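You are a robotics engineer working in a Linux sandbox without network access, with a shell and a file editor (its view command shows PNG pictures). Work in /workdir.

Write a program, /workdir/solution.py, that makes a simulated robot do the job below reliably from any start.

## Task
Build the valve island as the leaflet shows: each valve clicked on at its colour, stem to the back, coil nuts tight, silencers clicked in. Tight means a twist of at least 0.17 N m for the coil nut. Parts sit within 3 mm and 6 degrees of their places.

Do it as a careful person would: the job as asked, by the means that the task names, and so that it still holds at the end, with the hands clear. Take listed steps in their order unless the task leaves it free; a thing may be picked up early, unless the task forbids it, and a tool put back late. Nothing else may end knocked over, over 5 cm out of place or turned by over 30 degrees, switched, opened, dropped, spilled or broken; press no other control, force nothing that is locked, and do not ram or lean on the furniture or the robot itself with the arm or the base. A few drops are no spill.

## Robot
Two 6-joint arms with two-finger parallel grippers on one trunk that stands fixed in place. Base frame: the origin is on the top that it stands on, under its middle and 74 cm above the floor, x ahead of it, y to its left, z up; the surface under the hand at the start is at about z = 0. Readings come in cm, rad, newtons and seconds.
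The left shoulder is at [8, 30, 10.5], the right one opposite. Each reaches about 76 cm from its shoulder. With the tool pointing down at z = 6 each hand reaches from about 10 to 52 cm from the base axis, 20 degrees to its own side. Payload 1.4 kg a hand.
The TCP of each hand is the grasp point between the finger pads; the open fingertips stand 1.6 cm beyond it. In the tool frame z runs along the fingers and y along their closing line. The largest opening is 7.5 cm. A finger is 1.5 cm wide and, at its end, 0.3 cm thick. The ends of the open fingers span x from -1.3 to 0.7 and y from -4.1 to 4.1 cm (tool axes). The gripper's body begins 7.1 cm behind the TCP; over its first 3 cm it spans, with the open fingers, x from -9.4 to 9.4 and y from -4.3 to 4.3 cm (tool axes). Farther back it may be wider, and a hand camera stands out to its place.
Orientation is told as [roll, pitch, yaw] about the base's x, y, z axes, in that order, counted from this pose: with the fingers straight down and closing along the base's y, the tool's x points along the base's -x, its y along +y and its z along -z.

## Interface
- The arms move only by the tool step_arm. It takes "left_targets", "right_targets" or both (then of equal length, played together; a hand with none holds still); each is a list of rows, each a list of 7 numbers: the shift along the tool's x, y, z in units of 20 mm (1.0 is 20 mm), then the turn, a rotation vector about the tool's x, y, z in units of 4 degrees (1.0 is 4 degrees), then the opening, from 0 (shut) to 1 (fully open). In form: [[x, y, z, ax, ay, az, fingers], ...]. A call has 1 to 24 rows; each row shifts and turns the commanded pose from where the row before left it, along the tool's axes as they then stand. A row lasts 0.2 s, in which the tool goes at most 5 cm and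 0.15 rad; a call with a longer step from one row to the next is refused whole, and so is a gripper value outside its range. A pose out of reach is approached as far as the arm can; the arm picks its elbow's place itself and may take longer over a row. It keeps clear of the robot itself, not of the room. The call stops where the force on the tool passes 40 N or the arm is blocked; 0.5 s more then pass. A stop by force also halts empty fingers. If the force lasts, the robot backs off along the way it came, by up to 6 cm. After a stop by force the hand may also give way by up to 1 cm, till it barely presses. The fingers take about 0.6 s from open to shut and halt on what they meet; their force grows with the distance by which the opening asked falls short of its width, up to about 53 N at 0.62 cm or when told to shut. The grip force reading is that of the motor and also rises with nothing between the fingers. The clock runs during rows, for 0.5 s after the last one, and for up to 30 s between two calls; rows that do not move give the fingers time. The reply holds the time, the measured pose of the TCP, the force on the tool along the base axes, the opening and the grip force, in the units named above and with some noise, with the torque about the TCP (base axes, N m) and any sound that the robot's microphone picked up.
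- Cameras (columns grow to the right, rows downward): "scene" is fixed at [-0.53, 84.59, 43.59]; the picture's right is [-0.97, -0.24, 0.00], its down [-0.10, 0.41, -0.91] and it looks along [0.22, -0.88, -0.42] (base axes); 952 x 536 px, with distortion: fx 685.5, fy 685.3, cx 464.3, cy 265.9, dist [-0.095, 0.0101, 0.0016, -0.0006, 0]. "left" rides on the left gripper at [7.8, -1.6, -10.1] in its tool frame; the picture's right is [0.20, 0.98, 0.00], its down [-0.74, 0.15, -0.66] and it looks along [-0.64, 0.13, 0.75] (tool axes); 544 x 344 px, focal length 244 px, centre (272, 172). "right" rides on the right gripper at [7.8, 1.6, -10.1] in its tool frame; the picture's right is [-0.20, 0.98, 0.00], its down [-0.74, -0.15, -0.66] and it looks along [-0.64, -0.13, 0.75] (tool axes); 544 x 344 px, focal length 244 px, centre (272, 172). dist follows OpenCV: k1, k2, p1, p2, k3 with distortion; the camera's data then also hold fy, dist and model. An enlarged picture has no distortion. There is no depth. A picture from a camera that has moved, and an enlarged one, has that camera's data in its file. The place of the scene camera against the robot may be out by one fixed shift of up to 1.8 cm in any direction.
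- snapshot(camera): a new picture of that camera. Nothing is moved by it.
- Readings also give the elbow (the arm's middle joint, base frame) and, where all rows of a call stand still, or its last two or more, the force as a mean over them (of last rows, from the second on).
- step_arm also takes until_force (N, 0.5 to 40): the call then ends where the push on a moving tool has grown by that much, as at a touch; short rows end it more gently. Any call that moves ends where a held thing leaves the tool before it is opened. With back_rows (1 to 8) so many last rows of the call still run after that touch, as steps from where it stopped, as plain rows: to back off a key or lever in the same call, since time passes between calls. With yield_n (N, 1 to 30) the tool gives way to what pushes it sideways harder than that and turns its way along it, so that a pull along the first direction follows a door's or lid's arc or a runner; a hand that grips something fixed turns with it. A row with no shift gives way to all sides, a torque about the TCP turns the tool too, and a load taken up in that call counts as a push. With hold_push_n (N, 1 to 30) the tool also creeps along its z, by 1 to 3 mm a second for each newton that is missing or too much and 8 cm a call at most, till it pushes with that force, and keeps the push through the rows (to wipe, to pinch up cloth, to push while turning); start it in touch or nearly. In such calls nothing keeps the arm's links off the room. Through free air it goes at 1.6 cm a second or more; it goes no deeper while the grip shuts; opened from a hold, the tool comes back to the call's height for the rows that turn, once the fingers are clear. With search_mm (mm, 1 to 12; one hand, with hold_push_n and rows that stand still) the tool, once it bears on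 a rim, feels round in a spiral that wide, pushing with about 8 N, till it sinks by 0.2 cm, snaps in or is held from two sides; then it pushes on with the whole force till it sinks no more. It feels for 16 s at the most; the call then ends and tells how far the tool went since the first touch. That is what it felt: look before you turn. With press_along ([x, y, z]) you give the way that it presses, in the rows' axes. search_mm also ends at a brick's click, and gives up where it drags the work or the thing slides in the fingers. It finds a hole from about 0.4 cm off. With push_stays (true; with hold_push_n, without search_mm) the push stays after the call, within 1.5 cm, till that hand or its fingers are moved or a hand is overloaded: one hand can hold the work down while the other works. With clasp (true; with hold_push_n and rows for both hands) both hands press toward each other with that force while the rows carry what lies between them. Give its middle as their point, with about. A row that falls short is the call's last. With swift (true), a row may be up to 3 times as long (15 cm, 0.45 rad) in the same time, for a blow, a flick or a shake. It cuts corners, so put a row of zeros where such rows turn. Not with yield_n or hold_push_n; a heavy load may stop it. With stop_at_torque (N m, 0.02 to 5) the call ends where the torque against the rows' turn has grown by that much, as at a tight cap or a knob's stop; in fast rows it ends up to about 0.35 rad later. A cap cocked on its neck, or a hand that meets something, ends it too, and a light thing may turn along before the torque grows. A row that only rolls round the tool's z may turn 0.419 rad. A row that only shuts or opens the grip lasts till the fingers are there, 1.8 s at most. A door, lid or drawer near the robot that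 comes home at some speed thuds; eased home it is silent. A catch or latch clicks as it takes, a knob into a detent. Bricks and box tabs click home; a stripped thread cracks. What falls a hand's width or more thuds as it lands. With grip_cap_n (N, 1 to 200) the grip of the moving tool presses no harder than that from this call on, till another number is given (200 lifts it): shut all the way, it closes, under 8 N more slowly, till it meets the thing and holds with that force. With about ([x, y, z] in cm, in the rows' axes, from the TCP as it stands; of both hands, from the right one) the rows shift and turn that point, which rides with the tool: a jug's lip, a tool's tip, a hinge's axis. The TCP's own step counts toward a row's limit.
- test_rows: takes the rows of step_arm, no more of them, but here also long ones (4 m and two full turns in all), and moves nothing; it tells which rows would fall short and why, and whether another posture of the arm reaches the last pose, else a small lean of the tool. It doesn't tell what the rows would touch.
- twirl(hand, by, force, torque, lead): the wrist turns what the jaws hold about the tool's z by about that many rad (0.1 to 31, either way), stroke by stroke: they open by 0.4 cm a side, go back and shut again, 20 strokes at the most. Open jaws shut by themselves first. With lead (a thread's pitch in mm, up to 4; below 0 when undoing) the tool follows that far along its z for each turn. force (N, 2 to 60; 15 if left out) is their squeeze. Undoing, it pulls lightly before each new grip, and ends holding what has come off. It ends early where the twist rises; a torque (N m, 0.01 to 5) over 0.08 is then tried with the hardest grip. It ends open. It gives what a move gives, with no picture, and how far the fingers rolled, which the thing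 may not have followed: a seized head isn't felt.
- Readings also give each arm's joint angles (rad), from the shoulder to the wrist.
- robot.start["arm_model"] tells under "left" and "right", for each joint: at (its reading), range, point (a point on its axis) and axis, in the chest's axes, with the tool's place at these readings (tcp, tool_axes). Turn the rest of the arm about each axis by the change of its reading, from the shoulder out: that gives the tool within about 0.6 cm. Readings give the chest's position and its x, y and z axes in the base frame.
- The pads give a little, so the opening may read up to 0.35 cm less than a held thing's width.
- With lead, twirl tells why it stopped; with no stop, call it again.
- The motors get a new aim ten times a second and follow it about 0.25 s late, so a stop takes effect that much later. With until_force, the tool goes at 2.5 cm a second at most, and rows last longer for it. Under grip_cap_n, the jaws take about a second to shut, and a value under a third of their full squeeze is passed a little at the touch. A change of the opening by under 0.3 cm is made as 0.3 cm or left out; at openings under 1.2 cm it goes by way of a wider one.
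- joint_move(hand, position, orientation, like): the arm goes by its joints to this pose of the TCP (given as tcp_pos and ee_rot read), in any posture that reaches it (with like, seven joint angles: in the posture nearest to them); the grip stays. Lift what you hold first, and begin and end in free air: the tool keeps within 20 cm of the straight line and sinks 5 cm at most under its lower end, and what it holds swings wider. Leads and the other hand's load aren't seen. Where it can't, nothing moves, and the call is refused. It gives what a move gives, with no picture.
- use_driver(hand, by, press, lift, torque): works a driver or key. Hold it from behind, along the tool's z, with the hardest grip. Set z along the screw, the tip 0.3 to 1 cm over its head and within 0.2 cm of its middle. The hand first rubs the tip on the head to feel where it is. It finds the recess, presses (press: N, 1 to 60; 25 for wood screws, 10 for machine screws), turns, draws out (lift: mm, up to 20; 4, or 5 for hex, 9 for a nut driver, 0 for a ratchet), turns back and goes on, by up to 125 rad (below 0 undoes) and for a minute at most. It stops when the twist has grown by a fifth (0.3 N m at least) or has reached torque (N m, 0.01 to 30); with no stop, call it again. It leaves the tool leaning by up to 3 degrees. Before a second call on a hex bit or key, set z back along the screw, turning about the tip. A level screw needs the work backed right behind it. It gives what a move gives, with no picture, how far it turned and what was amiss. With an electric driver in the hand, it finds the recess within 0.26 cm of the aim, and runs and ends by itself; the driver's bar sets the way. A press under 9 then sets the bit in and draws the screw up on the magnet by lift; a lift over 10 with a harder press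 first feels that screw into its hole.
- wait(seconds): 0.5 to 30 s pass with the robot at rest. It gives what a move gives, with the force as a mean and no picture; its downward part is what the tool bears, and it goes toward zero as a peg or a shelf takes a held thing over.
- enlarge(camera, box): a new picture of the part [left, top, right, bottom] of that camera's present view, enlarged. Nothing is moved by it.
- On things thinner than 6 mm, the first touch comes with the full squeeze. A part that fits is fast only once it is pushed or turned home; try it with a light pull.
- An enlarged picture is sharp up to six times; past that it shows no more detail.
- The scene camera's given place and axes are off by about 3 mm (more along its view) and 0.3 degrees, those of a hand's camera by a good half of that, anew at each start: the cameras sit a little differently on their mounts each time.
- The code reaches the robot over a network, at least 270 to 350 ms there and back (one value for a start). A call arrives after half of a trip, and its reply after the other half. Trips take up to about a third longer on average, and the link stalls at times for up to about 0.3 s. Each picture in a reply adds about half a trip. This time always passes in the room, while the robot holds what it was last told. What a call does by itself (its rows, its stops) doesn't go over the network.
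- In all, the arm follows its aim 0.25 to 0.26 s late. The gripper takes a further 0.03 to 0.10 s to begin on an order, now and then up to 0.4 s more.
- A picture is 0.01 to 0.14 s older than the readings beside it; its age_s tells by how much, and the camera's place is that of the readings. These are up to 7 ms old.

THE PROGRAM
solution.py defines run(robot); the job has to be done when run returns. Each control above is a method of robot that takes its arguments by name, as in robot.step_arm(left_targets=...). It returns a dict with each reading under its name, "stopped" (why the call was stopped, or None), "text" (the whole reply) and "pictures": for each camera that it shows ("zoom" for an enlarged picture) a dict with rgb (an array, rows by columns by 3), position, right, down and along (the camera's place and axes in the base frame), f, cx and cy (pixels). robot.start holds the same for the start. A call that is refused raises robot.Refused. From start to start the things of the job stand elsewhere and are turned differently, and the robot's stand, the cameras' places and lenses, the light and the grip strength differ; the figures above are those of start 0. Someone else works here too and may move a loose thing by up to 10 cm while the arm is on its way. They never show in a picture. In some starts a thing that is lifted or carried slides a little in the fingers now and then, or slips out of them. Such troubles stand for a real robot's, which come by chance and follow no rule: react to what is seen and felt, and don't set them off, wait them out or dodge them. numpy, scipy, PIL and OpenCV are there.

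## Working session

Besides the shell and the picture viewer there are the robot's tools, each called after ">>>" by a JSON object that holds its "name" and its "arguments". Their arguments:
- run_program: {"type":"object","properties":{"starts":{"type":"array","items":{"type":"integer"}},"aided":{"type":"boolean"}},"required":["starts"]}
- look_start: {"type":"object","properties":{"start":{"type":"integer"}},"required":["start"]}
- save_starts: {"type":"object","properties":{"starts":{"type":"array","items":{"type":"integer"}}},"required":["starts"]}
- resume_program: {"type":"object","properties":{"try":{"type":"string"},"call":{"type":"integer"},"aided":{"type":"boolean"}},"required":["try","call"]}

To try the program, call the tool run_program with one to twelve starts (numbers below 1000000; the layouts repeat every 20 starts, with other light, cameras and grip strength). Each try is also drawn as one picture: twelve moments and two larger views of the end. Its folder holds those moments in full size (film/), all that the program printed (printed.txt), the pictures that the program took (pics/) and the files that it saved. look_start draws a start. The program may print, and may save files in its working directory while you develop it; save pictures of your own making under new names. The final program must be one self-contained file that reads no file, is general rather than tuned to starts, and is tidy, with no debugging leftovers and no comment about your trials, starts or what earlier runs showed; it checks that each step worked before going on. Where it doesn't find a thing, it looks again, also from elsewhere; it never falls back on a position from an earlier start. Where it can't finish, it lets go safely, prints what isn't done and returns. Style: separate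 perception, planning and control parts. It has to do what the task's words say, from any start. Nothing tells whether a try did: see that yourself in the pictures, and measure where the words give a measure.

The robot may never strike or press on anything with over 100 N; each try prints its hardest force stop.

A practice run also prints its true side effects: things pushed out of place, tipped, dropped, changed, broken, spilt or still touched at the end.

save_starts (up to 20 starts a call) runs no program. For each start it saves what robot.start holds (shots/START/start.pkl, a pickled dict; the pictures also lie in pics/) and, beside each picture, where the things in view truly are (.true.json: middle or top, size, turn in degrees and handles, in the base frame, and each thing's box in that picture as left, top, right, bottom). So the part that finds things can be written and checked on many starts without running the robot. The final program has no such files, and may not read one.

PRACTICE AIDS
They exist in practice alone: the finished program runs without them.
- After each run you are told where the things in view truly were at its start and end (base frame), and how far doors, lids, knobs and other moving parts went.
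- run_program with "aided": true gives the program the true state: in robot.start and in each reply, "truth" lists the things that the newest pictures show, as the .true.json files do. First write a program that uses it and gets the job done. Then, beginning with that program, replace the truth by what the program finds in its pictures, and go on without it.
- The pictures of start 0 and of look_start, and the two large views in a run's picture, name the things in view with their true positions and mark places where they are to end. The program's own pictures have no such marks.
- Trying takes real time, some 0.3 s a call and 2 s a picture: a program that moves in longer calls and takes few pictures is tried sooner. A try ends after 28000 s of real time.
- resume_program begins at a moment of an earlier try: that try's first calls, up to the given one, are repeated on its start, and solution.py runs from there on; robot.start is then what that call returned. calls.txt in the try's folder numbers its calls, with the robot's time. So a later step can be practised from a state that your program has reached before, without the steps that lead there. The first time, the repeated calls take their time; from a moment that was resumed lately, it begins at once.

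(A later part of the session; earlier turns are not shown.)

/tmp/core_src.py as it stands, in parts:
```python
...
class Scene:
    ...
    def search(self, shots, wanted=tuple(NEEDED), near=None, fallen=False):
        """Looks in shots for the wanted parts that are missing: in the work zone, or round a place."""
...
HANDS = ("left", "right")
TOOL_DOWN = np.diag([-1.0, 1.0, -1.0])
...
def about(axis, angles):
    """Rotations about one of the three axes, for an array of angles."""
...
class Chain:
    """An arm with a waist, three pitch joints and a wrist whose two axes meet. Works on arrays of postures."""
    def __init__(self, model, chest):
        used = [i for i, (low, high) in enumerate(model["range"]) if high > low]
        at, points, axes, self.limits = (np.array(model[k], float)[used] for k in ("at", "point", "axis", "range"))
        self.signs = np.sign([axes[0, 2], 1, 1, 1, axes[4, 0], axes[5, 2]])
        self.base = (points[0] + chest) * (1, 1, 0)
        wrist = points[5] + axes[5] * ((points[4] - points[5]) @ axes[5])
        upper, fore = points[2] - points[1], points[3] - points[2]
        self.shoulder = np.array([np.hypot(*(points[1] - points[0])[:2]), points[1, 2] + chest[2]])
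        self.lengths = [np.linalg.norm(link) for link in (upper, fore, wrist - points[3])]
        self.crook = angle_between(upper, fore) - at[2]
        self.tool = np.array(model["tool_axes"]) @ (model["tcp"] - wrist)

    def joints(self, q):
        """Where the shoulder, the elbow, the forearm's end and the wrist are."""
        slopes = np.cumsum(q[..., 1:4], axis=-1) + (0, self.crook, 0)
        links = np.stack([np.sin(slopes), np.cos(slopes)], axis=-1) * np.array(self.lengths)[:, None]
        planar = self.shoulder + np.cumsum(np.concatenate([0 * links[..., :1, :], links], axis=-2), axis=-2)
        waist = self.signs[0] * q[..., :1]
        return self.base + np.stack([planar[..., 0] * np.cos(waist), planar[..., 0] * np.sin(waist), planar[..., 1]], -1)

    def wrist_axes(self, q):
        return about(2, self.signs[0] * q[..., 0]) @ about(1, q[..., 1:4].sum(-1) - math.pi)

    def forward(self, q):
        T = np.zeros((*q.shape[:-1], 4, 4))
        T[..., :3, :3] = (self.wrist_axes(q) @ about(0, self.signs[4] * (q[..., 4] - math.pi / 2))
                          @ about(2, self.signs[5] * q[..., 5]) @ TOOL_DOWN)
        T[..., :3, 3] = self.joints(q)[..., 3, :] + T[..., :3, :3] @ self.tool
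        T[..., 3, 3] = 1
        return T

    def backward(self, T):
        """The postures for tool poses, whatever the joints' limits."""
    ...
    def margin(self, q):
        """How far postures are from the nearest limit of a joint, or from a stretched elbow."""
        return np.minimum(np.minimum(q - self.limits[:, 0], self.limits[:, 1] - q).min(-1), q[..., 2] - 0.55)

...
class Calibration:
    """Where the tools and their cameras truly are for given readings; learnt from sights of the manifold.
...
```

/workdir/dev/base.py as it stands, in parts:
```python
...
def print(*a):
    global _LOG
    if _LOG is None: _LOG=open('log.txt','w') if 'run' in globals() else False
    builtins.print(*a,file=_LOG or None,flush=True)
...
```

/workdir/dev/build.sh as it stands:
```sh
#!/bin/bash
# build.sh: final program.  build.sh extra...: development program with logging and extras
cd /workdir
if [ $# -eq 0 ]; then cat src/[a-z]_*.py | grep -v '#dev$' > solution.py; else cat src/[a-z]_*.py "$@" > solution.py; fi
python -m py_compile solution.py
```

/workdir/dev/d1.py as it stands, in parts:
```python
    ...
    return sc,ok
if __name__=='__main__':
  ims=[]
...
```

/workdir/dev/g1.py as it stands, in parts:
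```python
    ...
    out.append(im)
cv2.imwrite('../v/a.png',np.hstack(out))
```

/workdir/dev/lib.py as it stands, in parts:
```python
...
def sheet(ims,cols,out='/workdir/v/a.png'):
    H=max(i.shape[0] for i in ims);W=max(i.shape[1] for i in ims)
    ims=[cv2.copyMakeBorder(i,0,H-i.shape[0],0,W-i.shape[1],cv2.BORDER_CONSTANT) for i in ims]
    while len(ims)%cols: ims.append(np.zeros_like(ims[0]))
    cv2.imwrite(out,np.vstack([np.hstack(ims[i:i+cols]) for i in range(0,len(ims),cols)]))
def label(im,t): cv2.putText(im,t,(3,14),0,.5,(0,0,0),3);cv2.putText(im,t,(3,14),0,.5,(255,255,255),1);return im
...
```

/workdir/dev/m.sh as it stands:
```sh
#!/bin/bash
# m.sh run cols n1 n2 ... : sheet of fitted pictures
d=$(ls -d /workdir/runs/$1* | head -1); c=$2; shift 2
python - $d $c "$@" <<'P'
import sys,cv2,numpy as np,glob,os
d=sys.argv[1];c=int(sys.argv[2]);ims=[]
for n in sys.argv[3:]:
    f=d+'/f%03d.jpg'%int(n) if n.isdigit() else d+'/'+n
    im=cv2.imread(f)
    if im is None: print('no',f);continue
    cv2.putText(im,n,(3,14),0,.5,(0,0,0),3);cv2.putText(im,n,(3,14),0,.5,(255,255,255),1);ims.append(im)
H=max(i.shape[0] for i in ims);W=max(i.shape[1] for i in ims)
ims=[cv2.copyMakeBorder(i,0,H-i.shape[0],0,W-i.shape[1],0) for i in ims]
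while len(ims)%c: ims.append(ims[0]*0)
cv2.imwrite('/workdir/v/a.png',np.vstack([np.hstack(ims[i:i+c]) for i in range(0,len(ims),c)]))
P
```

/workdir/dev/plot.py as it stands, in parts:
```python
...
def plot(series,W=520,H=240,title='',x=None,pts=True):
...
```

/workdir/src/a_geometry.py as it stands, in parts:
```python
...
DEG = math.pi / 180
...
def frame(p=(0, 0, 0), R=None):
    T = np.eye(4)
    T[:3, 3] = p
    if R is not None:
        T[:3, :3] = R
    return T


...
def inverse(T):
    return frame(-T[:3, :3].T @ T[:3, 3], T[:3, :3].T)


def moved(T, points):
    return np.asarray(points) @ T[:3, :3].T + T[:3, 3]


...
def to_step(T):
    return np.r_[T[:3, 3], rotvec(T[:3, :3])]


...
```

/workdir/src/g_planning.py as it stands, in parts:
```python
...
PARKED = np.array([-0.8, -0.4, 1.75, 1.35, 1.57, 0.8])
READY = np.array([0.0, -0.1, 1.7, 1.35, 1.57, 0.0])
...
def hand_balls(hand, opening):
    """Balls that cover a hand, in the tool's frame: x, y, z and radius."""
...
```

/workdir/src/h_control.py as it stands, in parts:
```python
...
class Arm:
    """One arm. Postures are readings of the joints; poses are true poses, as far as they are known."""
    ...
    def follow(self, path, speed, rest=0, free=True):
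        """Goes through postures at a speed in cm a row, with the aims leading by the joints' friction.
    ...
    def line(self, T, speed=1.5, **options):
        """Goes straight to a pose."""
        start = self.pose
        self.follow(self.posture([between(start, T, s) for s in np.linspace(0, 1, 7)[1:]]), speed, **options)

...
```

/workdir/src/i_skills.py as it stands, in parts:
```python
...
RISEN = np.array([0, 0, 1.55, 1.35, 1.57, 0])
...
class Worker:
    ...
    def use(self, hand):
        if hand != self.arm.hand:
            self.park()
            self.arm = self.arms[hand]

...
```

```bash
cd /workdir; grep -E "tighten|started|coil nut q" runs/029_start[23]/log.txt | cut -d: -f2- | cut -c1-200; sed -n '/STATE p5/,/STATE p6/p' runs/029_start2/log.txt | cut -c1-200
```

```text
[755 c343 p80]   started 52 [0.05 0.24 0.54] TRUTH [30.2, 18.5, 10.0] yaw 38.0 tilt 1 err [ 0.08  0.39 -0.01]
[762 c347 p81]   off seat coil nut q 0.90 0.90 share 1.00 [ 0.01  0.    0.59 -0.01  0.19  0.  ] TRUTH [30.2, 18.6, 10.0] yaw 38.0 tilt 0 err [0.05 0.07 0.04]
[1028 c427 p82] tighten left 84 True [0.0, 0.0, np.float64(0.275), np.float64(0.305), np.float64(0.365)] 6.199085033429325
[1028 c428 p83]   off seat coil nut q 0.83 0.84 share 1.00 [-0.01  0.    0.06 -0.08 -0.43 -0.  ] TRUTH [30.2, 18.6, 9.5] yaw 165.0 tilt 0 err [0.01 0.07 0.01]
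[1081 c452 p88]   started 55 [0.11 0.26 0.56] TRUTH [30.2, 12.7, 10.0] yaw 20.0 tilt 1 err [0.11 0.43 0.01]
[1087 c456 p89]   off seat coil nut q 0.86 0.87 share 1.00 [ 0.02 -0.01  0.58  0.41  0.23 -0.05] TRUTH [30.2, 12.8, 10.0] yaw 20.0 tilt 0 err [0.03 0.06 0.03]
[1352 c534 p90] tighten left 83 True [0.0, 0.0, np.float64(0.16499999999999998), np.float64(0.195), np.float64(0.235), np.float64(0.285), np.float64(0.315), np.float64(0.385)] 6.278662504975272
[1352 c535 p91]   off seat coil nut q 0.84 0.84 share 1.00 [-0.   -0.02 -0.01 -0.01  0.13  0.01] TRUTH [30.2, 12.8, 9.4] yaw 155.0 tilt 0 err [0.01 0.06 0.04]
[1399 c556 p96]   started 57 [0.15 0.24 0.57] TRUTH [30.2, 7.0, 10.0] yaw -4.0 tilt 1 err [0.13 0.31 0.02]
[1405 c560 p97]   off seat coil nut q 0.90 0.91 share 1.00 [0.06 0.   0.57 0.24 0.72 0.33] TRUTH [30.2, 7.0, 10.0] yaw -4.0 tilt 0 err [0.05 0.08 0.02]
[1654 c628 p98] tighten left 83 True [0.0, 0.0, np.float64(0.49000000000000005), np.float64(0.52)] 6.262747010666084
[1654 c629 p99]   off seat coil nut q 0.90 0.90 share 1.00 [ 0.03 -0.03  0.03 -0.    0.27  0.01] TRUTH [30.2, 7.0, 9.5] yaw 125.0 tilt 0 err [ 0.02  0.04 -0.02]
[1859 c724 p124]   off seat coil nut q 0.85 0.85 share 1.00 [-0.02 -0.03 -0.02  0.4  -0.26 -0.01] TRUTH [30.2, 7.0, 9.5] yaw 125.0 tilt 0 err [ 0.1  -0.01 -0.07]
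[1859 c725 p125]   off seat coil nut q 0.86 0.85 share 1.00 [-0.01  0.   -0.05 -0.22 -0.33  0.02] TRUTH [30.2, 12.8, 9.4] yaw 155.0 tilt 0 err [0.12 0.04 0.  ]
[1868 c729 p128]   off seat coil nut q 0.88 0.88 share 1.00 [-0.   -0.02  0.01 -0.   -0.29  0.02] TRUTH [30.2, 18.6, 9.5] yaw 165.0 tilt 0 err [ 0.13  0.03 -0.04]
[791 c364 p84]   started 61 [0.16 0.14 0.58] TRUTH [25.2, 8.5, 10.0] yaw 166.0 tilt 1 err [0.09 0.38 0.03]
[798 c368 p85]   off seat coil nut q 0.77 0.76 share 1.00 [ 0.03 -0.04  0.52  0.78  0.41 -0.02] TRUTH [25.2, 8.6, 10.0] yaw 166.0 tilt 0 err [-0.02  0.1  -0.03]
[1093 c458 p86] tighten left 83 True [0.0, 0.0, np.float64(0.37), np.float64(0.44)] 6.37415547083041
[1093 c459 p87]   off seat coil nut q 0.84 0.84 share 1.00 [-0.   -0.01  0.    0.21 -0.12  0.01] TRUTH [25.2, 8.6, 9.4] yaw -47.0 tilt 0 err [-0.05  0.13  0.05]
[1143 c484 p93]   started 63 [0.14 0.17 0.58] TRUTH [25.2, 2.8, 10.0] yaw 97.0 tilt 0 err [0.05 0.31 0.03]
[1150 c488 p94]   off seat coil nut q 0.86 0.86 share 1.00 [ 0.02 -0.02  0.59  0.58  0.1  -0.03] TRUTH [25.2, 2.8, 10.0] yaw 97.0 tilt 0 err [-0.05  0.12  0.04]
[1408 c563 p95] tighten left 82 True [0.0, 0.0, np.float64(0.28), np.float64(0.2), np.float64(0.13), np.float64(0.07), np.float64(-0.039999999999999994), np.float64(-0.11), np.float64(0.09), np.float6
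[1408 c564 p96]   off seat coil nut q 0.89 0.89 share 1.00 [ 0.   -0.   -0.05 -0.12  0.29 -0.01] TRUTH [25.2, 2.8, 9.4] yaw -105.0 tilt 0 err [-0.07  0.14  0.  ]
[1469 c592 p101]   started 63 [0.21 0.11 0.61] TRUTH [25.2, -3.1, 10.0] yaw 51.0 tilt 1 err [0.1  0.34 0.06]
[1475 c596 p102]   off seat coil nut q 0.89 0.91 share 1.00 [ 0.06 -0.06  0.56  1.01  0.62 -0.01] TRUTH [25.2, -3.1, 10.0] yaw 51.0 tilt 1 err [-0.04  0.16  0.01]
[1717 c665 p103] tighten left 82 True [0.0, 0.0, np.float64(0.23000000000000004), np.float64(0.24), np.float64(0.35000000000000003), np.float64(0.33)] 6.167254044810944
[1717 c666 p104]   off seat coil nut q 0.86 0.86 share 1.00 [ 0.04 -0.03  0.01 -0.01  0.14 -0.01] TRUTH [25.2, -3.0, 9.4] yaw -151.0 tilt 0 err [-0.06  0.1   0.06]
[1885 c752 p129]   off seat coil nut q 0.90 0.90 share 1.00 [ 0.02 -0.03  0.01  0.21  0.08 -0.  ] TRUTH [25.2, 8.6, 9.4] yaw -47.0 tilt 0 err [-0.03  0.15  0.06]
[1885 c753 p130]   off seat coil nut q 0.88 0.87 share 1.00 [ 0.03  0.01  0.01  0.13  0.17 -0.  ] TRUTH [25.2, -3.0, 9.4] yaw -151.0 tilt 0 err [-0.14  0.19  0.06]
[1885 c754 p131]   off seat coil nut q 0.82 0.82 share 1.00 [ 0.02 -0.02  0.02 -0.41 -0.13 -0.01] TRUTH [25.2, 2.8, 9.4] yaw -105.0 tilt 0 err [-0.09  0.17  0.07]
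[357 c168 p40] STATE p5
[363 c170 p41] locate failed 0.02 0.99 [40.77 18.18  1.6 ] TRUTH [38.8, 18.4, 1.6] yaw 36.0 tilt 90 err [ 2.62  0.97 -0.01]
[363 c170 p41] TROUBLE the blue valve is not where it was
[367 c172 p42] find blue valve [40.77 18.18  0.  ] 1 0
[373 c174 p43] take blue valve left shift [0.2  0.01 0.  ] tilt 0 open 7.5 q 0.92 TRUTH [38.8, 18.4, 1.6] yaw 36.0 tilt 90 err [-0.12 -0.18  0.  ] -> None
[381 c178 p43]   at grasp [-0.01 -0.04  0.09] width 5.56 5.6 51.9
[384 c180 p44]   grip q 0.90 share 1.00 [-0.15 -0.1   0.14  0.19 -0.2   0.08]
[388 c182 p45]   grip q 0.91 share 0.99 [-0.04  0.01  0.05  0.05 -0.21  0.02]
[401 c188 p46] take blue valve left shift [-0.79 -0.47  0.04] tilt 37 open 7.5 q 0.84 TRUTH [25.0, 39.2, 1.6] yaw 110.0 tilt 90 err [-0.25 -0.19  0.04] -> None
[401 c188 p46] TROUBLE the blue valve has moved
[404 c190 p47] take blue valve left shift [-0.   -0.03  0.  ] tilt 37 open 7.5 q 0.84 TRUTH [25.0, 39.2, 1.6] yaw 110.0 tilt 90 err [-0.26 -0.22  0.05] -> None
[410 c193 p47]   at grasp [ 0.01  0.07 -0.04] width 5.56 5.6 51.8
[413 c195 p48]   grip q 0.84 share 1.00 [-0.   -0.1  -0.02 -0.43 -1.3  -0.02]
[428 c198 p49]   grip q 0.88 share 0.99 [ 0.02 -0.01 -0.02 -0.28  0.64 -0.26]
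[446 c204 p50] take blue valve left shift [-0.22 -0.5   0.11] tilt 0 open 5.2 q 0.82 TRUTH [20.2, -1.0, 3.4] yaw 109.0 tilt 0 err [-0.42 -0.29  0.06] -> -5.8
[456 c209 p50]   at grasp [-0.09  0.06 -0.18] width 3.17 3.2 51.9
[460 c211 p51]   grip q 0.86 share 0.99 [ 0.26 -0.1  -0.38 -0.36 -0.24 -0.33]
[470 c214 p52]   grip q 0.87 share 0.98 [ 0.01  0.01  0.   -0.06  0.08 -0.01]
[477 c219 p53]   grip q 0.87 share 0.99 [ 0.    0.01  0.01  0.05 -0.04  0.01]
[477 c219 p53]   over [ 0.05  0.06  0.96  0.25 -0.26  0.06] TRUTH [29.2, 7.0, 7.3] yaw -90.0 tilt 1 err [-0.16 -0.05  0.01]
[485 c223 p53]   entered [ 0.03  0.08  0.46  0.02 -0.37  0.23] [0.2, -0.6, 4.5]
[487 c224 p53]    push 10 [0.04 0.09 0.36] [-0.2, 0.2, 12.4] False
[489 c225 p53]    push 13 [0.03 0.07 0.29] [0.9, 0.4, 16.3] False
[491 c226 p53]    push 16 [0.04 0.08 0.07] [-0.4, 0.6, 16.2] False
[493 c227 p53]    TEXT heard: snap
[493 c227 p53]    push 19 [ 0.04  0.07 -0.26] [0.6, -1.0, 19.6] True
[500 c231 p54]   off seat blue valve q 0.90 0.90 share 0.94 [-0.01  0.    0.02 -0.66  0.34  0.08] TRUTH [29.2, 7.0, 6.4] yaw -90.0 tilt 0 err [-0.18 -0.06 -0.03]
[500 c231 p54] STATE p6
```

```bash
cd /workdir; ls runs/029_start1/film; python - <<'E'
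import cv2,glob,numpy as np
f=sorted(glob.glob('/workdir/runs/029_start1/film/*'))
ims=[cv2.imread(x) for x in f];print([i.shape for i in ims])
cv2.imwrite('/workdir/v/a.png',np.vstack([cv2.resize(i,(900,int(900*i.shape[0]/i.shape[1]))) for i in (ims[-4],ims[-1])]))
E
```

```text
00_0s.png
01_29s.png
02_59s.png
03_86s.png
04_117s.png
05_165s.png
06_226s.png
07_282s.png
08_351s.png
09_437s.png
10_544s.png
11_679s.png
[(400, 640, 3), (400, 640, 3), (400, 640, 3), (400, 640, 3), (400, 640, 3), (400, 640, 3), (400, 640, 3), (400, 640, 3), (400, 640, 3), (400, 640, 3), (400, 640, 3), (400, 640, 3)]
```

View /workdir/v/a.png

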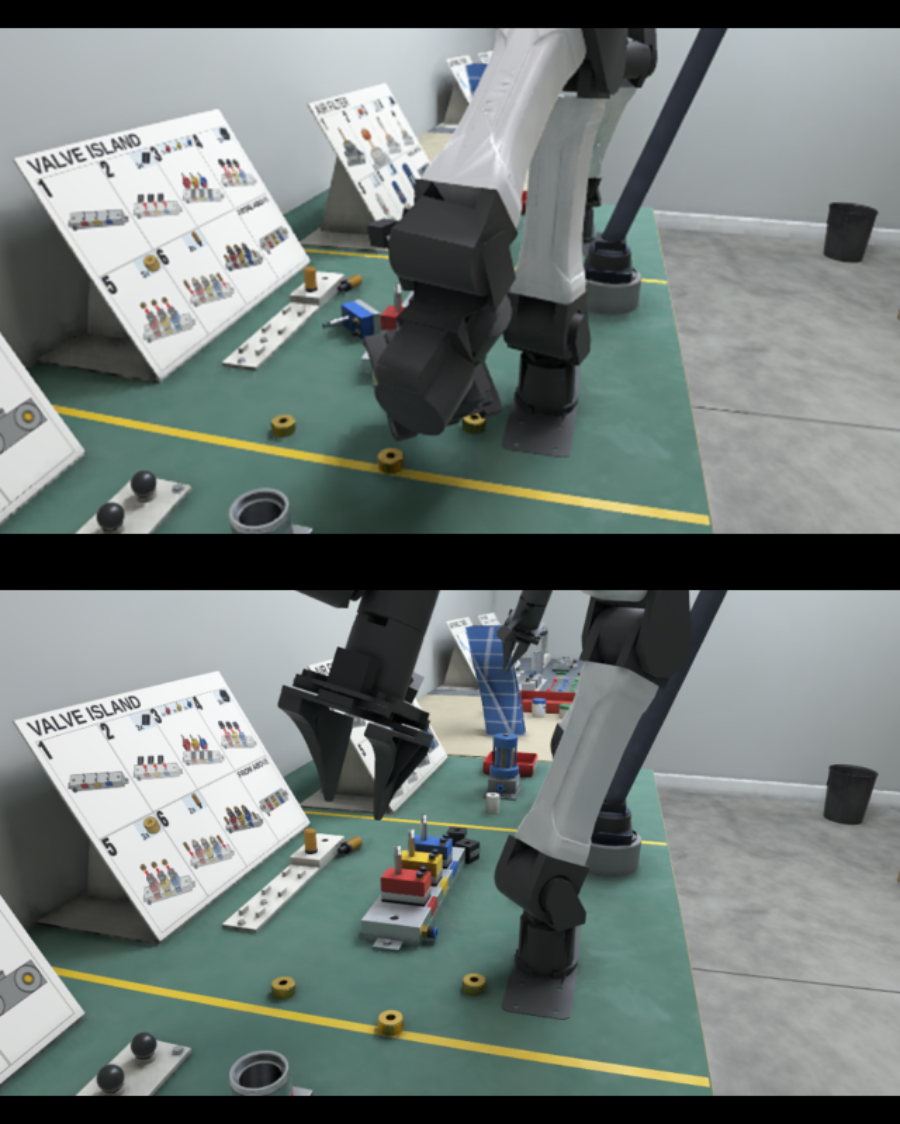

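```bash
cd /workdir; cat > dev/e9.py <<'E'
def run(robot):
    cal=Calibration(robot.start);arms={h:Arm(robot,h,cal) for h in HANDS};rng=np.random.default_rng(1);out=[]
    for a in arms.values(): a.opening=4;a.follow(np.array([RISEN,PARKED]),3.5)
    for h,a in arms.items():
        s=1 if h=='left' else -1
        a.follow(np.array([READY,READY+(1.0,0,0,0,0,0)]),3.5,rest=2);n=0
        while n<450:
            p=rng.uniform((0,-45,1),(26,45,22))*(1,s,1)
            T=frame(p,about(2,rng.uniform(-3.14,3.14))@about(1,rng.uniform(-.9,.9))@about(0,rng.uniform(-.4,.4))@TOOL_DOWN)
            q=a.chain.backward(T)
            if a.chain.margin(q)<.06: continue
            n+=1;rows=[];aim=a.aim
            for k in a.chain.forward(np.linspace(a.q,q,7)[1:]):
                st=to_step(inverse(aim)@k);aim=k;rows.append([*(st[:3]/2).tolist(),*(st[3:]/(4*DEG)).tolist(),4/7.5])
            try: t=robot.test_rows(**{h+'_targets':rows})['text']
            except robot.Refused as e: t='REFUSED '+str(e)
            out.append((h,a.q,q,{k:v.q for k,v in arms.items()},t))
        a.follow(np.array([READY,PARKED]),3.5)
    pickle.dump((robot.start['arm_model'],robot.start['chest position'],out),open('self.pkl','wb'))
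E
dev/build.sh dev/logp.py dev/e9.py
```

```text
(no output)
```

>>> {"name": "run_program", "arguments": {"starts": [0], "aided": true}}

```text
start 0: the program ran to its end; ended at 322 s after 910 calls; force stops 0; side effects: none; picture: runs/030_start0/film.png
truly, at the start (base frame, cm): black gasket middle [43.2, 23.8, 1.6], turned -90.0 degrees; solenoid coil middle [15.9, -12.4, 1.4], turned -139.0 degrees; black gasket middle [43.2, 17.8, 1.6], turned -90.0 degrees; black gasket middle [43.2, 11.8, 1.6], turned -90.0 degrees; solenoid coil middle [29.4, -5.6, 1.4], turned -143.0 degrees; red valve middle [33.6, 9.7, 1.6], turned -39.0 degrees; coil nut middle [17.9, 30.4, 0.7], turned 109.0 degrees; yellow valve middle [32.9, 33.0, 3.4], turned -93.0 degrees; coil nut middle [13.6, 20.4, 0.7], turned -145.0 degrees; blue valve middle [32.9, 25.1, 1.6], turned 129.0 degrees; coil nut middle [31.5, 40.2, 0.7], turned -71.0 degrees; silencer middle [43.2, 5.8, 2.9], turned -90.0 degrees; silencer middle [43.2, 0.8, 2.9], turned -90.0 degrees; baffle nut middle [20.7, -37.0, 9.4], turned -90.0 degrees; filter bowl middle [20.7, -37.0, 8.2], turned -90.0 degrees; bowl guard middle [20.7, -37.0, 7.7], turned -90.0 degrees
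truly, at the end (base frame, cm): black gasket middle [43.2, 23.8, 1.6], turned -90.0 degrees; solenoid coil middle [15.9, -12.4, 1.4], turned -139.0 degrees; black gasket middle [43.2, 17.8, 1.6], turned -90.0 degrees; solenoid coil middle [15.8, -4.1, 1.4], turned 40.0 degrees; black gasket middle [43.2, 11.8, 1.6], turned -90.0 degrees; solenoid coil middle [29.4, -5.6, 1.4], turned -143.0 degrees; red valve middle [33.6, 9.7, 1.6], turned -39.0 degrees; coil nut middle [17.9, 30.4, 0.7], turned 109.0 degrees; yellow valve middle [32.9, 33.0, 3.4], turned -93.0 degrees; coil nut middle [13.6, 20.4, 0.7], turned -145.0 degrees; blue valve middle [32.9, 25.1, 1.6], turned 129.0 degrees; coil nut middle [31.5, 40.2, 0.7], turned -71.0 degrees; silencer middle [43.2, 5.8, 2.9], turned -90.0 degrees; baffle nut middle [20.7, -37.0, 9.4], turned -90.0 degrees; filter bowl middle [20.7, -37.0, 8.2], turned -90.0 degrees; bowl guard middle [20.7, -37.0, 7.7], turned -90.0 degrees
```

```bash
cd /workdir; python - <<'E'
import pickle,glob,re,collections
m,c,out=pickle.load(open(glob.glob('runs/030*/self.pkl')[0],'rb'))
C=collections.Counter(re.sub(r'[-\d.]+','#',o[4])[:260] for o in out)
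for k,v in C.most_common(12): print(v,k,'\n')
print([o[4] for o in out if 'other arm' in o[4]][:2])
E
```

```text
614 every row is in reach 

41 right hand would fall short: row # (row #: the arm would meet the robot's body; short by # cm and # rad; no clear posture reaches the last pose from here; it does with the tool turned by [#, #, #] rad about the base axes) 

40 right hand would fall short: row #, # (row #: the arm would meet the robot's body; short by # cm and # rad; no clear posture reaches the last pose from here) 

37 left hand would fall short: row # (row #: the arm would meet the robot's body; short by # cm and # rad; no clear posture reaches the last pose from here; it does with the tool turned by [#, #, #] rad about the base axes) 

35 left hand would fall short: row #, # (row #: the arm would meet the robot's body; short by # cm and # rad; no clear posture reaches the last pose from here) 

22 right hand would fall short: row # (row #: the arm would meet the robot's body; short by # cm and # rad; no clear posture reaches the last pose from here) 

19 left hand would fall short: row # (row #: the arm would meet the robot's body; short by # cm and # rad; no clear posture reaches the last pose from here) 

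15 right hand would fall short: row #, #, # (row #: the arm would meet the robot's body; short by # cm and # rad; no clear posture reaches the last pose from here) 

13 left hand would fall short: row #, #, # (row #: the arm would meet the robot's body; short by # cm and # rad; no clear posture reaches the last pose from here) 

11 left hand would fall short: row #, # (row #: the arm would meet the robot's body; short by # cm and # rad; no clear posture reaches the last pose from here; it does with the tool turned by [#, #, #] rad about the base axes) 

8 left hand would fall short: row # (row #: the arm would meet the other arm; short by # cm and # rad; no clear posture reaches the last pose from here; it does with the tool turned by [#, #, #] rad about the base axes) 

7 right hand would fall short: row # (row #: the arm would meet the other arm; short by # cm and # rad; no clear posture reaches the last pose from here; it does with the tool turned by [#, #, #] rad about the base axes) 

['left hand would fall short: row 6 (row 6: the arm would meet the other arm; short by 1.4 cm and 0.07 rad; no clear posture reaches the last pose from here; it does with the tool turned by [-0.244, 0.087, -0.07] rad about the base axes)', 'left hand would fall short: row 6 (row 6: the arm would meet the other arm; short by 0.9 cm and 0.017 rad; no clear posture reaches the last pose from here; it does with the tool turned by [-0.14, 0.14, -0.175] rad about the base axes)']
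```

```bash
cd /workdir/dev; cat > s1.py <<'E'
from lib import *
import re
m,c,out=pickle.load(open(glob.glob('../runs/030*/self.pkl')[0],'rb'))
ch={h:Chain(m[h],np.array(c)) for h in HANDS}
D=[]
for h,q0,q,qs,t in out:
    Q=np.linspace(q0,q,7)[1:];f=re.search(r'\(row (\d): (.*?); short by ([\d.]+) cm and ([\d.]+)',t)
    k=int(f[1])-1 if f else 6
    for i in range(max(0,k-2),k): D.append((h,Q[i],0,0))
    if f: D.append((h,Q[k],1 if 'body' in f[2] else 2 if 'other' in f[2] else 3,float(f[3])))
L=np.array([d[2] for d in D]);print(np.bincount(L));short=np.array([d[3] for d in D])
def mir(h,p): return p*(1,1 if h=='left' else -1,1)
TP=np.array([(0,0,0),(0,0,1.6),(0,0,-7),(-4.4,0,-7),(-4.4,0,-13),(7.8,0,-10.1),(-9,0,-8),(0,4,0),(0,-4,0)],float)
names=[str(tuple(p)) for p in TP.tolist()]+['shoulder','elbow','fore','wrist']
P=np.array([mir(h,np.vstack([moved(ch[h].forward(q),TP),ch[h].joints(q)])) for h,q,_,_ in D])
if __name__=='__main__':
  print(ch['left'].tool,ch['left'].base)
  r=np.linalg.norm(P[...,:2],axis=2)
  for i,n in enumerate(names): print(n,'ok min',np.sort(r[L==0,i])[:4],'fail pct',np.percentile(r[L==1,i],[50,90,100]))
  import matplotlib;matplotlib.use('agg');import matplotlib.pyplot as pl
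  fig,ax=pl.subplots(2,3,figsize=(15,10))
  for a,i in zip(ax.T,(0,3,12)):
    for l,cc in enumerate('grbk'):
        a[0].plot(P[L==l,i,0],P[L==l,i,1],cc+'.',ms=3);a[1].plot(r[L==l,i],P[L==l,i,2],cc+'.',ms=3)
    a[0].set_title(names[i]);a[0].set_aspect(1);a[0].grid();a[1].grid()
  pl.tight_layout();pl.savefig('../v/a.png',dpi=80)
E
python s1.py
```

```text
[1800  260   26]
[ 4.401  0.005 16.627] [ 6.01 30.01  0.  ]
(0.0, 0.0, 0.0) ok min [2.181 4.51  4.864 4.906] fail pct [24.164 40.815 47.116]
(0.0, 0.0, 1.6) ok min [2.192 4.09  4.498 5.021] fail pct [23.971 41.286 47.883]
(0.0, 0.0, -7.0) ok min [2.827 4.536 4.716 4.946] fail pct [22.706 41.306 45.852]
(-4.4, 0.0, -7.0) ok min [2.096 3.938 4.785 5.022] fail pct [21.218 43.118 47.994]
(-4.4, 0.0, -13.0) ok min [2.917 3.658 3.781 3.922] fail pct [21.131 43.776 50.836]
(7.8, 0.0, -10.1) ok min [0.71  1.034 1.723 2.32 ] fail pct [26.201 39.861 50.376]
(-9.0, 0.0, -8.0) ok min [2.021 2.588 2.706 2.752] fail pct [20.28  46.418 51.831]
(0.0, 4.0, 0.0) ok min [1.184 2.822 2.855 3.148] fail pct [23.086 41.567 48.307]
(0.0, -4.0, 0.0) ok min [1.903 2.332 2.53  3.082] fail pct [23.963 41.592 50.043]
shoulder ok min [28.586 28.586 28.586 28.587] fail pct [28.829 32.504 32.606]
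elbow ok min [10.989 11.192 11.263 11.268] fail pct [28.763 39.757 51.367]
fore ok min [1.502 2.834 3.104 3.108] fail pct [21.225 46.569 56.666]
wrist ok min [1.275 2.606 3.117 3.157] fail pct [20.941 44.424 52.593]Traceback (most recent call last):
  File "/workdir/dev/s1.py", line 20, in <module>
    import matplotlib;matplotlib.use('agg');import matplotlib.pyplot as pl
    ^^^^^^^^^^^^^^^^^
ModuleNotFoundError: No module named 'matplotlib'
```

View /workdir/v/a.png

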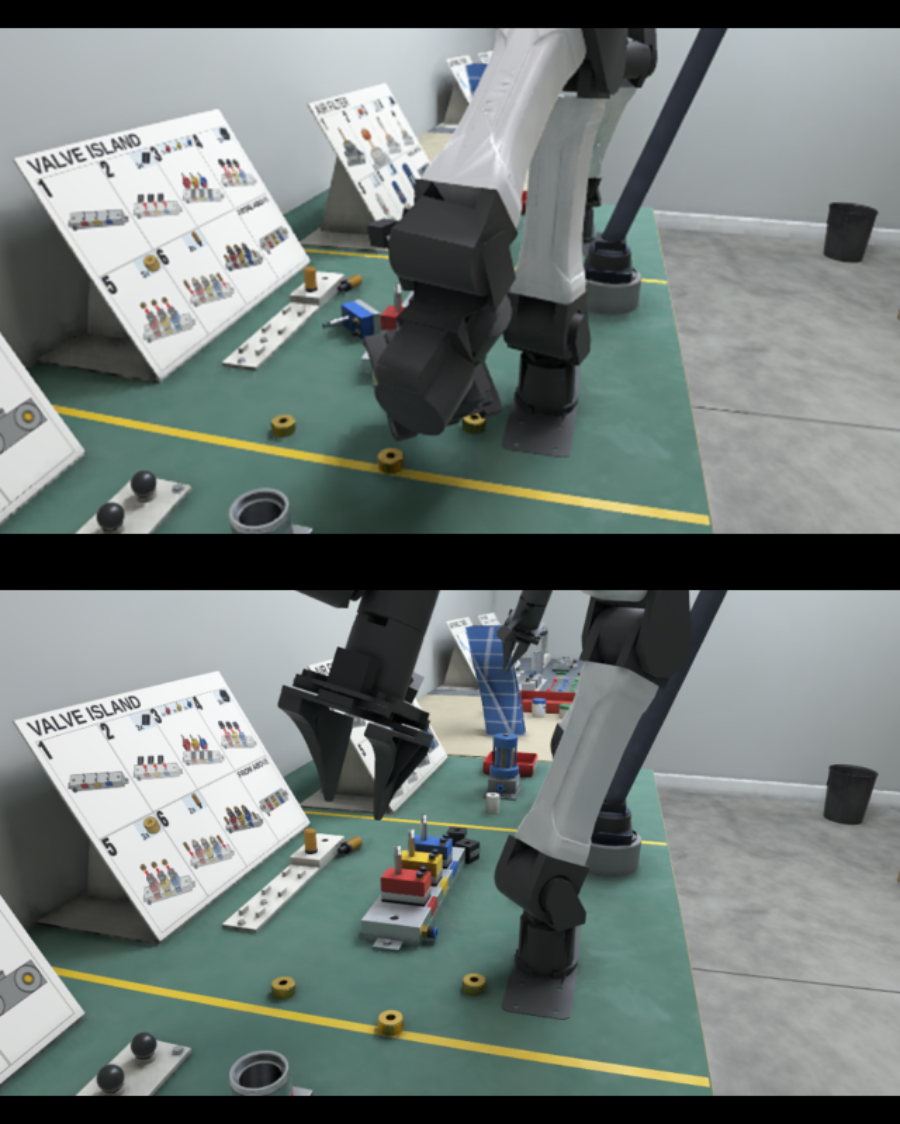

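```bash
cd /workdir/dev; python - <<'E'
s=open('s1.py').read();s=s[:s.index("  import matplotlib")]+'''  ims=[]
  for i in (0,3,12):
   for a,b in((1,0),(1,2)):
    im=np.full((260,620,3),255,np.uint8)
    f=lambda u,v:(int(310-u*5.5),int(215-v*5.5))
    for u in range(-50,51,10): cv2.line(im,f(u,-10),f(u,40),(220,)*3)
    for v in range(0,41,10): cv2.line(im,f(-60,v),f(60,v),(220,)*3)
    for l,cc in enumerate([(0,170,0),(0,0,255),(255,0,0)]):
        for p in P[L==l,i]: cv2.circle(im,f(p[a],p[b]),2 if l else 1,cc,-1)
    ims.append(label(im,names[i]+' y,'+'xyz'[b]))
  sheet(ims,2)
'''
open('s1.py','w').write(s)
E
python s1.py >/dev/null
```

```text
(no output)
```

View /workdir/v/a.png

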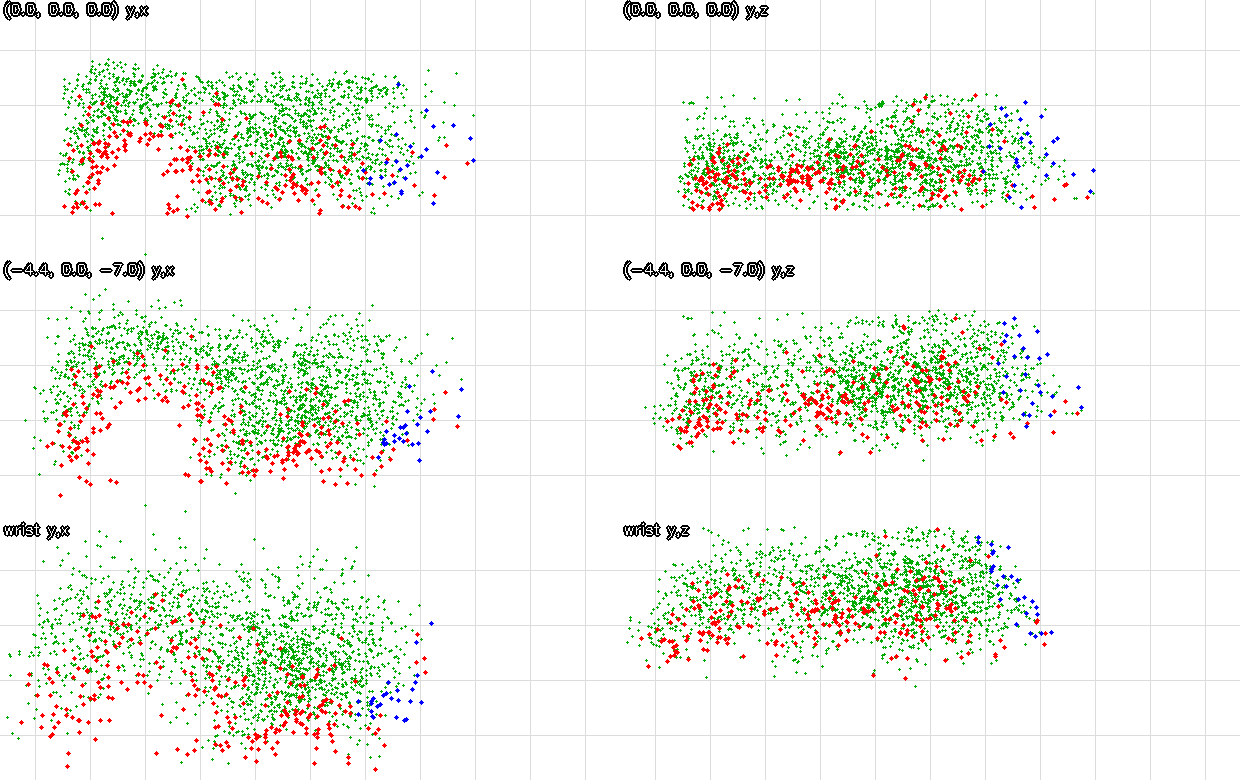

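```bash
cd /workdir/dev; cat > s2.py <<'E'
from s1 import *
from scipy.optimize import differential_evolution,minimize
def seg(p,a,b):
    a=np.asarray(a,float);b=np.asarray(b,float);d=b-a
    t=np.clip(((p-a)*d).sum(-1)/((d*d).sum(-1)+1e-9),0,1);return np.linalg.norm(p-a-t[...,None]*d,axis=-1)
H=[];R=None
for h,q,_,_ in D:
    B=hand_balls(h,4.0);B=np.vstack([B[B[:,3]>1],B[B[:,3]<=1][::3]]);J=ch[h].joints(q)
    motor=J[3]+ch[h].wrist_axes(q)[:,0]*5
    H.append(mir(h,np.vstack([moved(ch[h].forward(q),B[:,:3]),np.linspace(J[1],J[2],6),J[3],motor])))
H=np.array(H);n=len(B);Jn=P[:,-4:]
oj=ch['right'].joints(PARKED);oT=ch['right'].forward(PARKED)
grp=np.r_[np.where(B[:,3]>3,1,np.where(B[:,3]>1.5,2,np.where(B[:,3]>1,3,0))),[4]*5,5,6,7]
r0=np.r_[B[:,3],[3]*5,4,4,4]
dup=seg(H[:,:n],Jn[:,None,0],Jn[:,None,1]);dou=seg(H,oj[0],oj[1]);dof=seg(H,oj[1],oj[2])
nm='g1 g2 g3 g4 g5 g6 g7 baseR baseH upR tx tR tH poleR px ouR ofR'.split()
x0=np.array([0,0,0,0,0,0,0,6,10,4,0,5,6,3,0,6,6.])
def parts(x):
    r=r0+np.r_[0,x[:7]][grp]
    own=(seg(H,(6,30,0),(6,30,x[8]))-r)[:,grp!=4].min(1)-x[7];up=(dup-r[:n]).min(1)-x[9]
    tr=(seg(H,(x[10],0,0),(x[10],0,x[12]))-r).min(1)-x[11];pole=(seg(H,(x[10],0,0),(x[14],0,60))-r).min(1)-x[13]
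    ob=(seg(H,(6,-30,0),(6,-30,x[8]))-r).min(1)-x[7]
    return np.array([own,up,tr,pole,ob,(dou-r).min(1)-x[15],(dof-r).min(1)-x[16]])
def loss(x):
    d=parts(x).min(0);return (np.logaddexp(0,np.where(L>0,d,-d)/.4)*np.where(L>0,2,1)).sum()+.05*((x-x0)**2).sum()
r=minimize(loss,x0,method='Powell',options=dict(maxfev=2500,xtol=.02));x=r.x;print(r.fun,dict(zip(nm,x.round(1).tolist())))
p=parts(x);d=p.min(0);print('missed',np.sort(d[(L>0)&(d>0)]).round(1),'false',np.sort(d[(L==0)&(d<0)]).round(1));print(np.bincount(p.argmin(0)[L>0]))
for i in np.flatnonzero((L>0)&(d>.6)): print(L[i],short[i],D[i][1],P[i,0],p[:,i])
E
time python s2.py
```

```text
[1800  260   26]
305.29465566660247 {'g1': -0.4, 'g2': -0.7, 'g3': -0.5, 'g4': -1.7, 'g5': 0.9, 'g6': -0.6, 'g7': -0.2, 'baseR': 9.9, 'baseH': 1.2, 'upR': 4.3, 'tx': -0.3, 'tR': 4.6, 'tH': 5.6, 'poleR': 3.3, 'px': -14.6, 'ouR': 3.6, 'ofR': 7.7}
missed [0.  0.1 0.1 0.1 0.1 0.2 0.2 0.2 0.2 0.2 0.2 0.3 0.3 0.4 0.4 0.4 0.5 0.5 0.6 0.6 0.7 0.7 0.7 0.8 1.2 1.4 1.4 1.6 1.8] false [-3.4 -3.4 -2.2 -2.1 -2.  -1.5 -1.3 -1.3 -1.3 -1.1 -1.1 -1.1 -1.  -1.  -0.8 -0.8 -0.8 -0.7 -0.7 -0.6 -0.6 -0.6 -0.6 -0.6 -0.5 -0.5 -0.5 -0.5 -0.4 -0.4 -0.4 -0.3 -0.3
 -0.3 -0.3 -0.3 -0.2 -0.2 -0.2 -0.2 -0.2 -0.1 -0.1 -0.1 -0.1 -0.1 -0.1 -0.1 -0.1 -0.1 -0.1 -0.1 -0.1 -0.  -0.  -0.  -0.  -0. ]
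[97 61 33 61  9  4 21]
1 3.7 [-2.366  0.231  2.235  1.372  1.126  0.08 ] [ 3.819 42.611  6.575] [ 1.194  2.5   34.659 32.16  59.98  54.872 50.768]
1 0.6 [ 2.131 -0.349  2.398  1.21   1.979  1.03 ] [ 2.089 17.842  5.644] [ 1.59   3.267  5.849  4.62  30.506 31.262 27.167]
1 0.8 [ 1.305 -0.58   2.688  0.455  2.073  0.455] [17.59  11.556  3.867] [ 1.443  5.357 10.384 12.417 28.563 31.121 27.381]
1 3.1 [-1.248 -0.179  2.589  0.904  0.722 -1.433] [19.5   40.052  1.039] [ 0.652  4.758 35.588 26.109 56.25  46.911 42.807]
1 0.8 [ 1.408 -0.216  2.306  1.353  1.729  1.609] [ 6.49  16.426  5.893] [ 1.783  4.453  7.579  5.404 28.471 26.953 22.849]
1 0.7 [ 1.752  0.743  1.335  1.049  2.102 -1.16 ] [ 10.021 -14.167   3.575] [29.638 19.832  5.812  2.666  1.374  5.703  3.276]
1 0.4 [1.16  0.065 2.222 1.314 1.453 0.14 ] [ 8.301 18.278  5.865] [ 0.735  2.192  8.125 10.503 25.958 26.733 22.952]
2 0.4 [ 1.583  0.608  1.211  1.266  1.618 -0.413] [ 8.086 -9.685  7.866] [23.864 13.605  5.6    6.612  6.594  2.037  0.652]
1 0.5 [ 0.632 -0.207  2.393  1.241  1.374  0.847] [10.856 18.406  5.793] [ 0.786  2.896 14.641 13.839 35.71  37.031 33.34 ]
real	3m26.283s
user	3m13.484s
sys	0m12.469s
```

```bash
cd /workdir; dev/m.sh 029_start2 2 117 122 137 135; cd dev; python - <<'E'
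from s1 import *
for q in (PARKED,np.array([-.8,-.15,1.55,1.35,1.57,.8]),np.array([-1.,-.15,1.55,1.35,1.57,.8]),READY,RISEN): print(ch['left'].forward(q)[:3,3],ch['left'].joints(q).round(1).tolist())
print(ch['left'].limits)
E
```

```text
[1800  260   26]
[23.467 43.44  23.012] [[7.4, 31.4, 10.5], [0.2, 24.1, 34.8], [16.0, 40.3, 46.0], [18.2, 42.5, 39.4]]
[27.445 47.535 23.312] [[7.4, 31.4, 10.5], [4.7, 28.6, 36.6], [20.8, 45.2, 46.7], [22.7, 47.2, 39.8]]
[23.536 51.444 23.312] [[7.1, 31.7, 10.5], [5.0, 28.4, 36.6], [17.4, 47.8, 46.7], [19.0, 50.2, 39.8]]
[30.288 30.002 17.634] [[8.0, 30.0, 10.5], [5.4, 30.0, 36.8], [30.0, 30.0, 42.1], [31.4, 30.0, 34.8]]
[33.85  30.002 19.035] [[8.0, 30.0, 10.5], [8.0, 30.0, 36.9], [32.4, 30.0, 43.4], [34.1, 30.0, 36.2]]
[[-2.583  3.019]
 [-1.536  2.059]
 [ 0.035  3.054]
 [-1.536  1.536]
 [ 0.035  3.107]
 [-2.059  2.059]]
```

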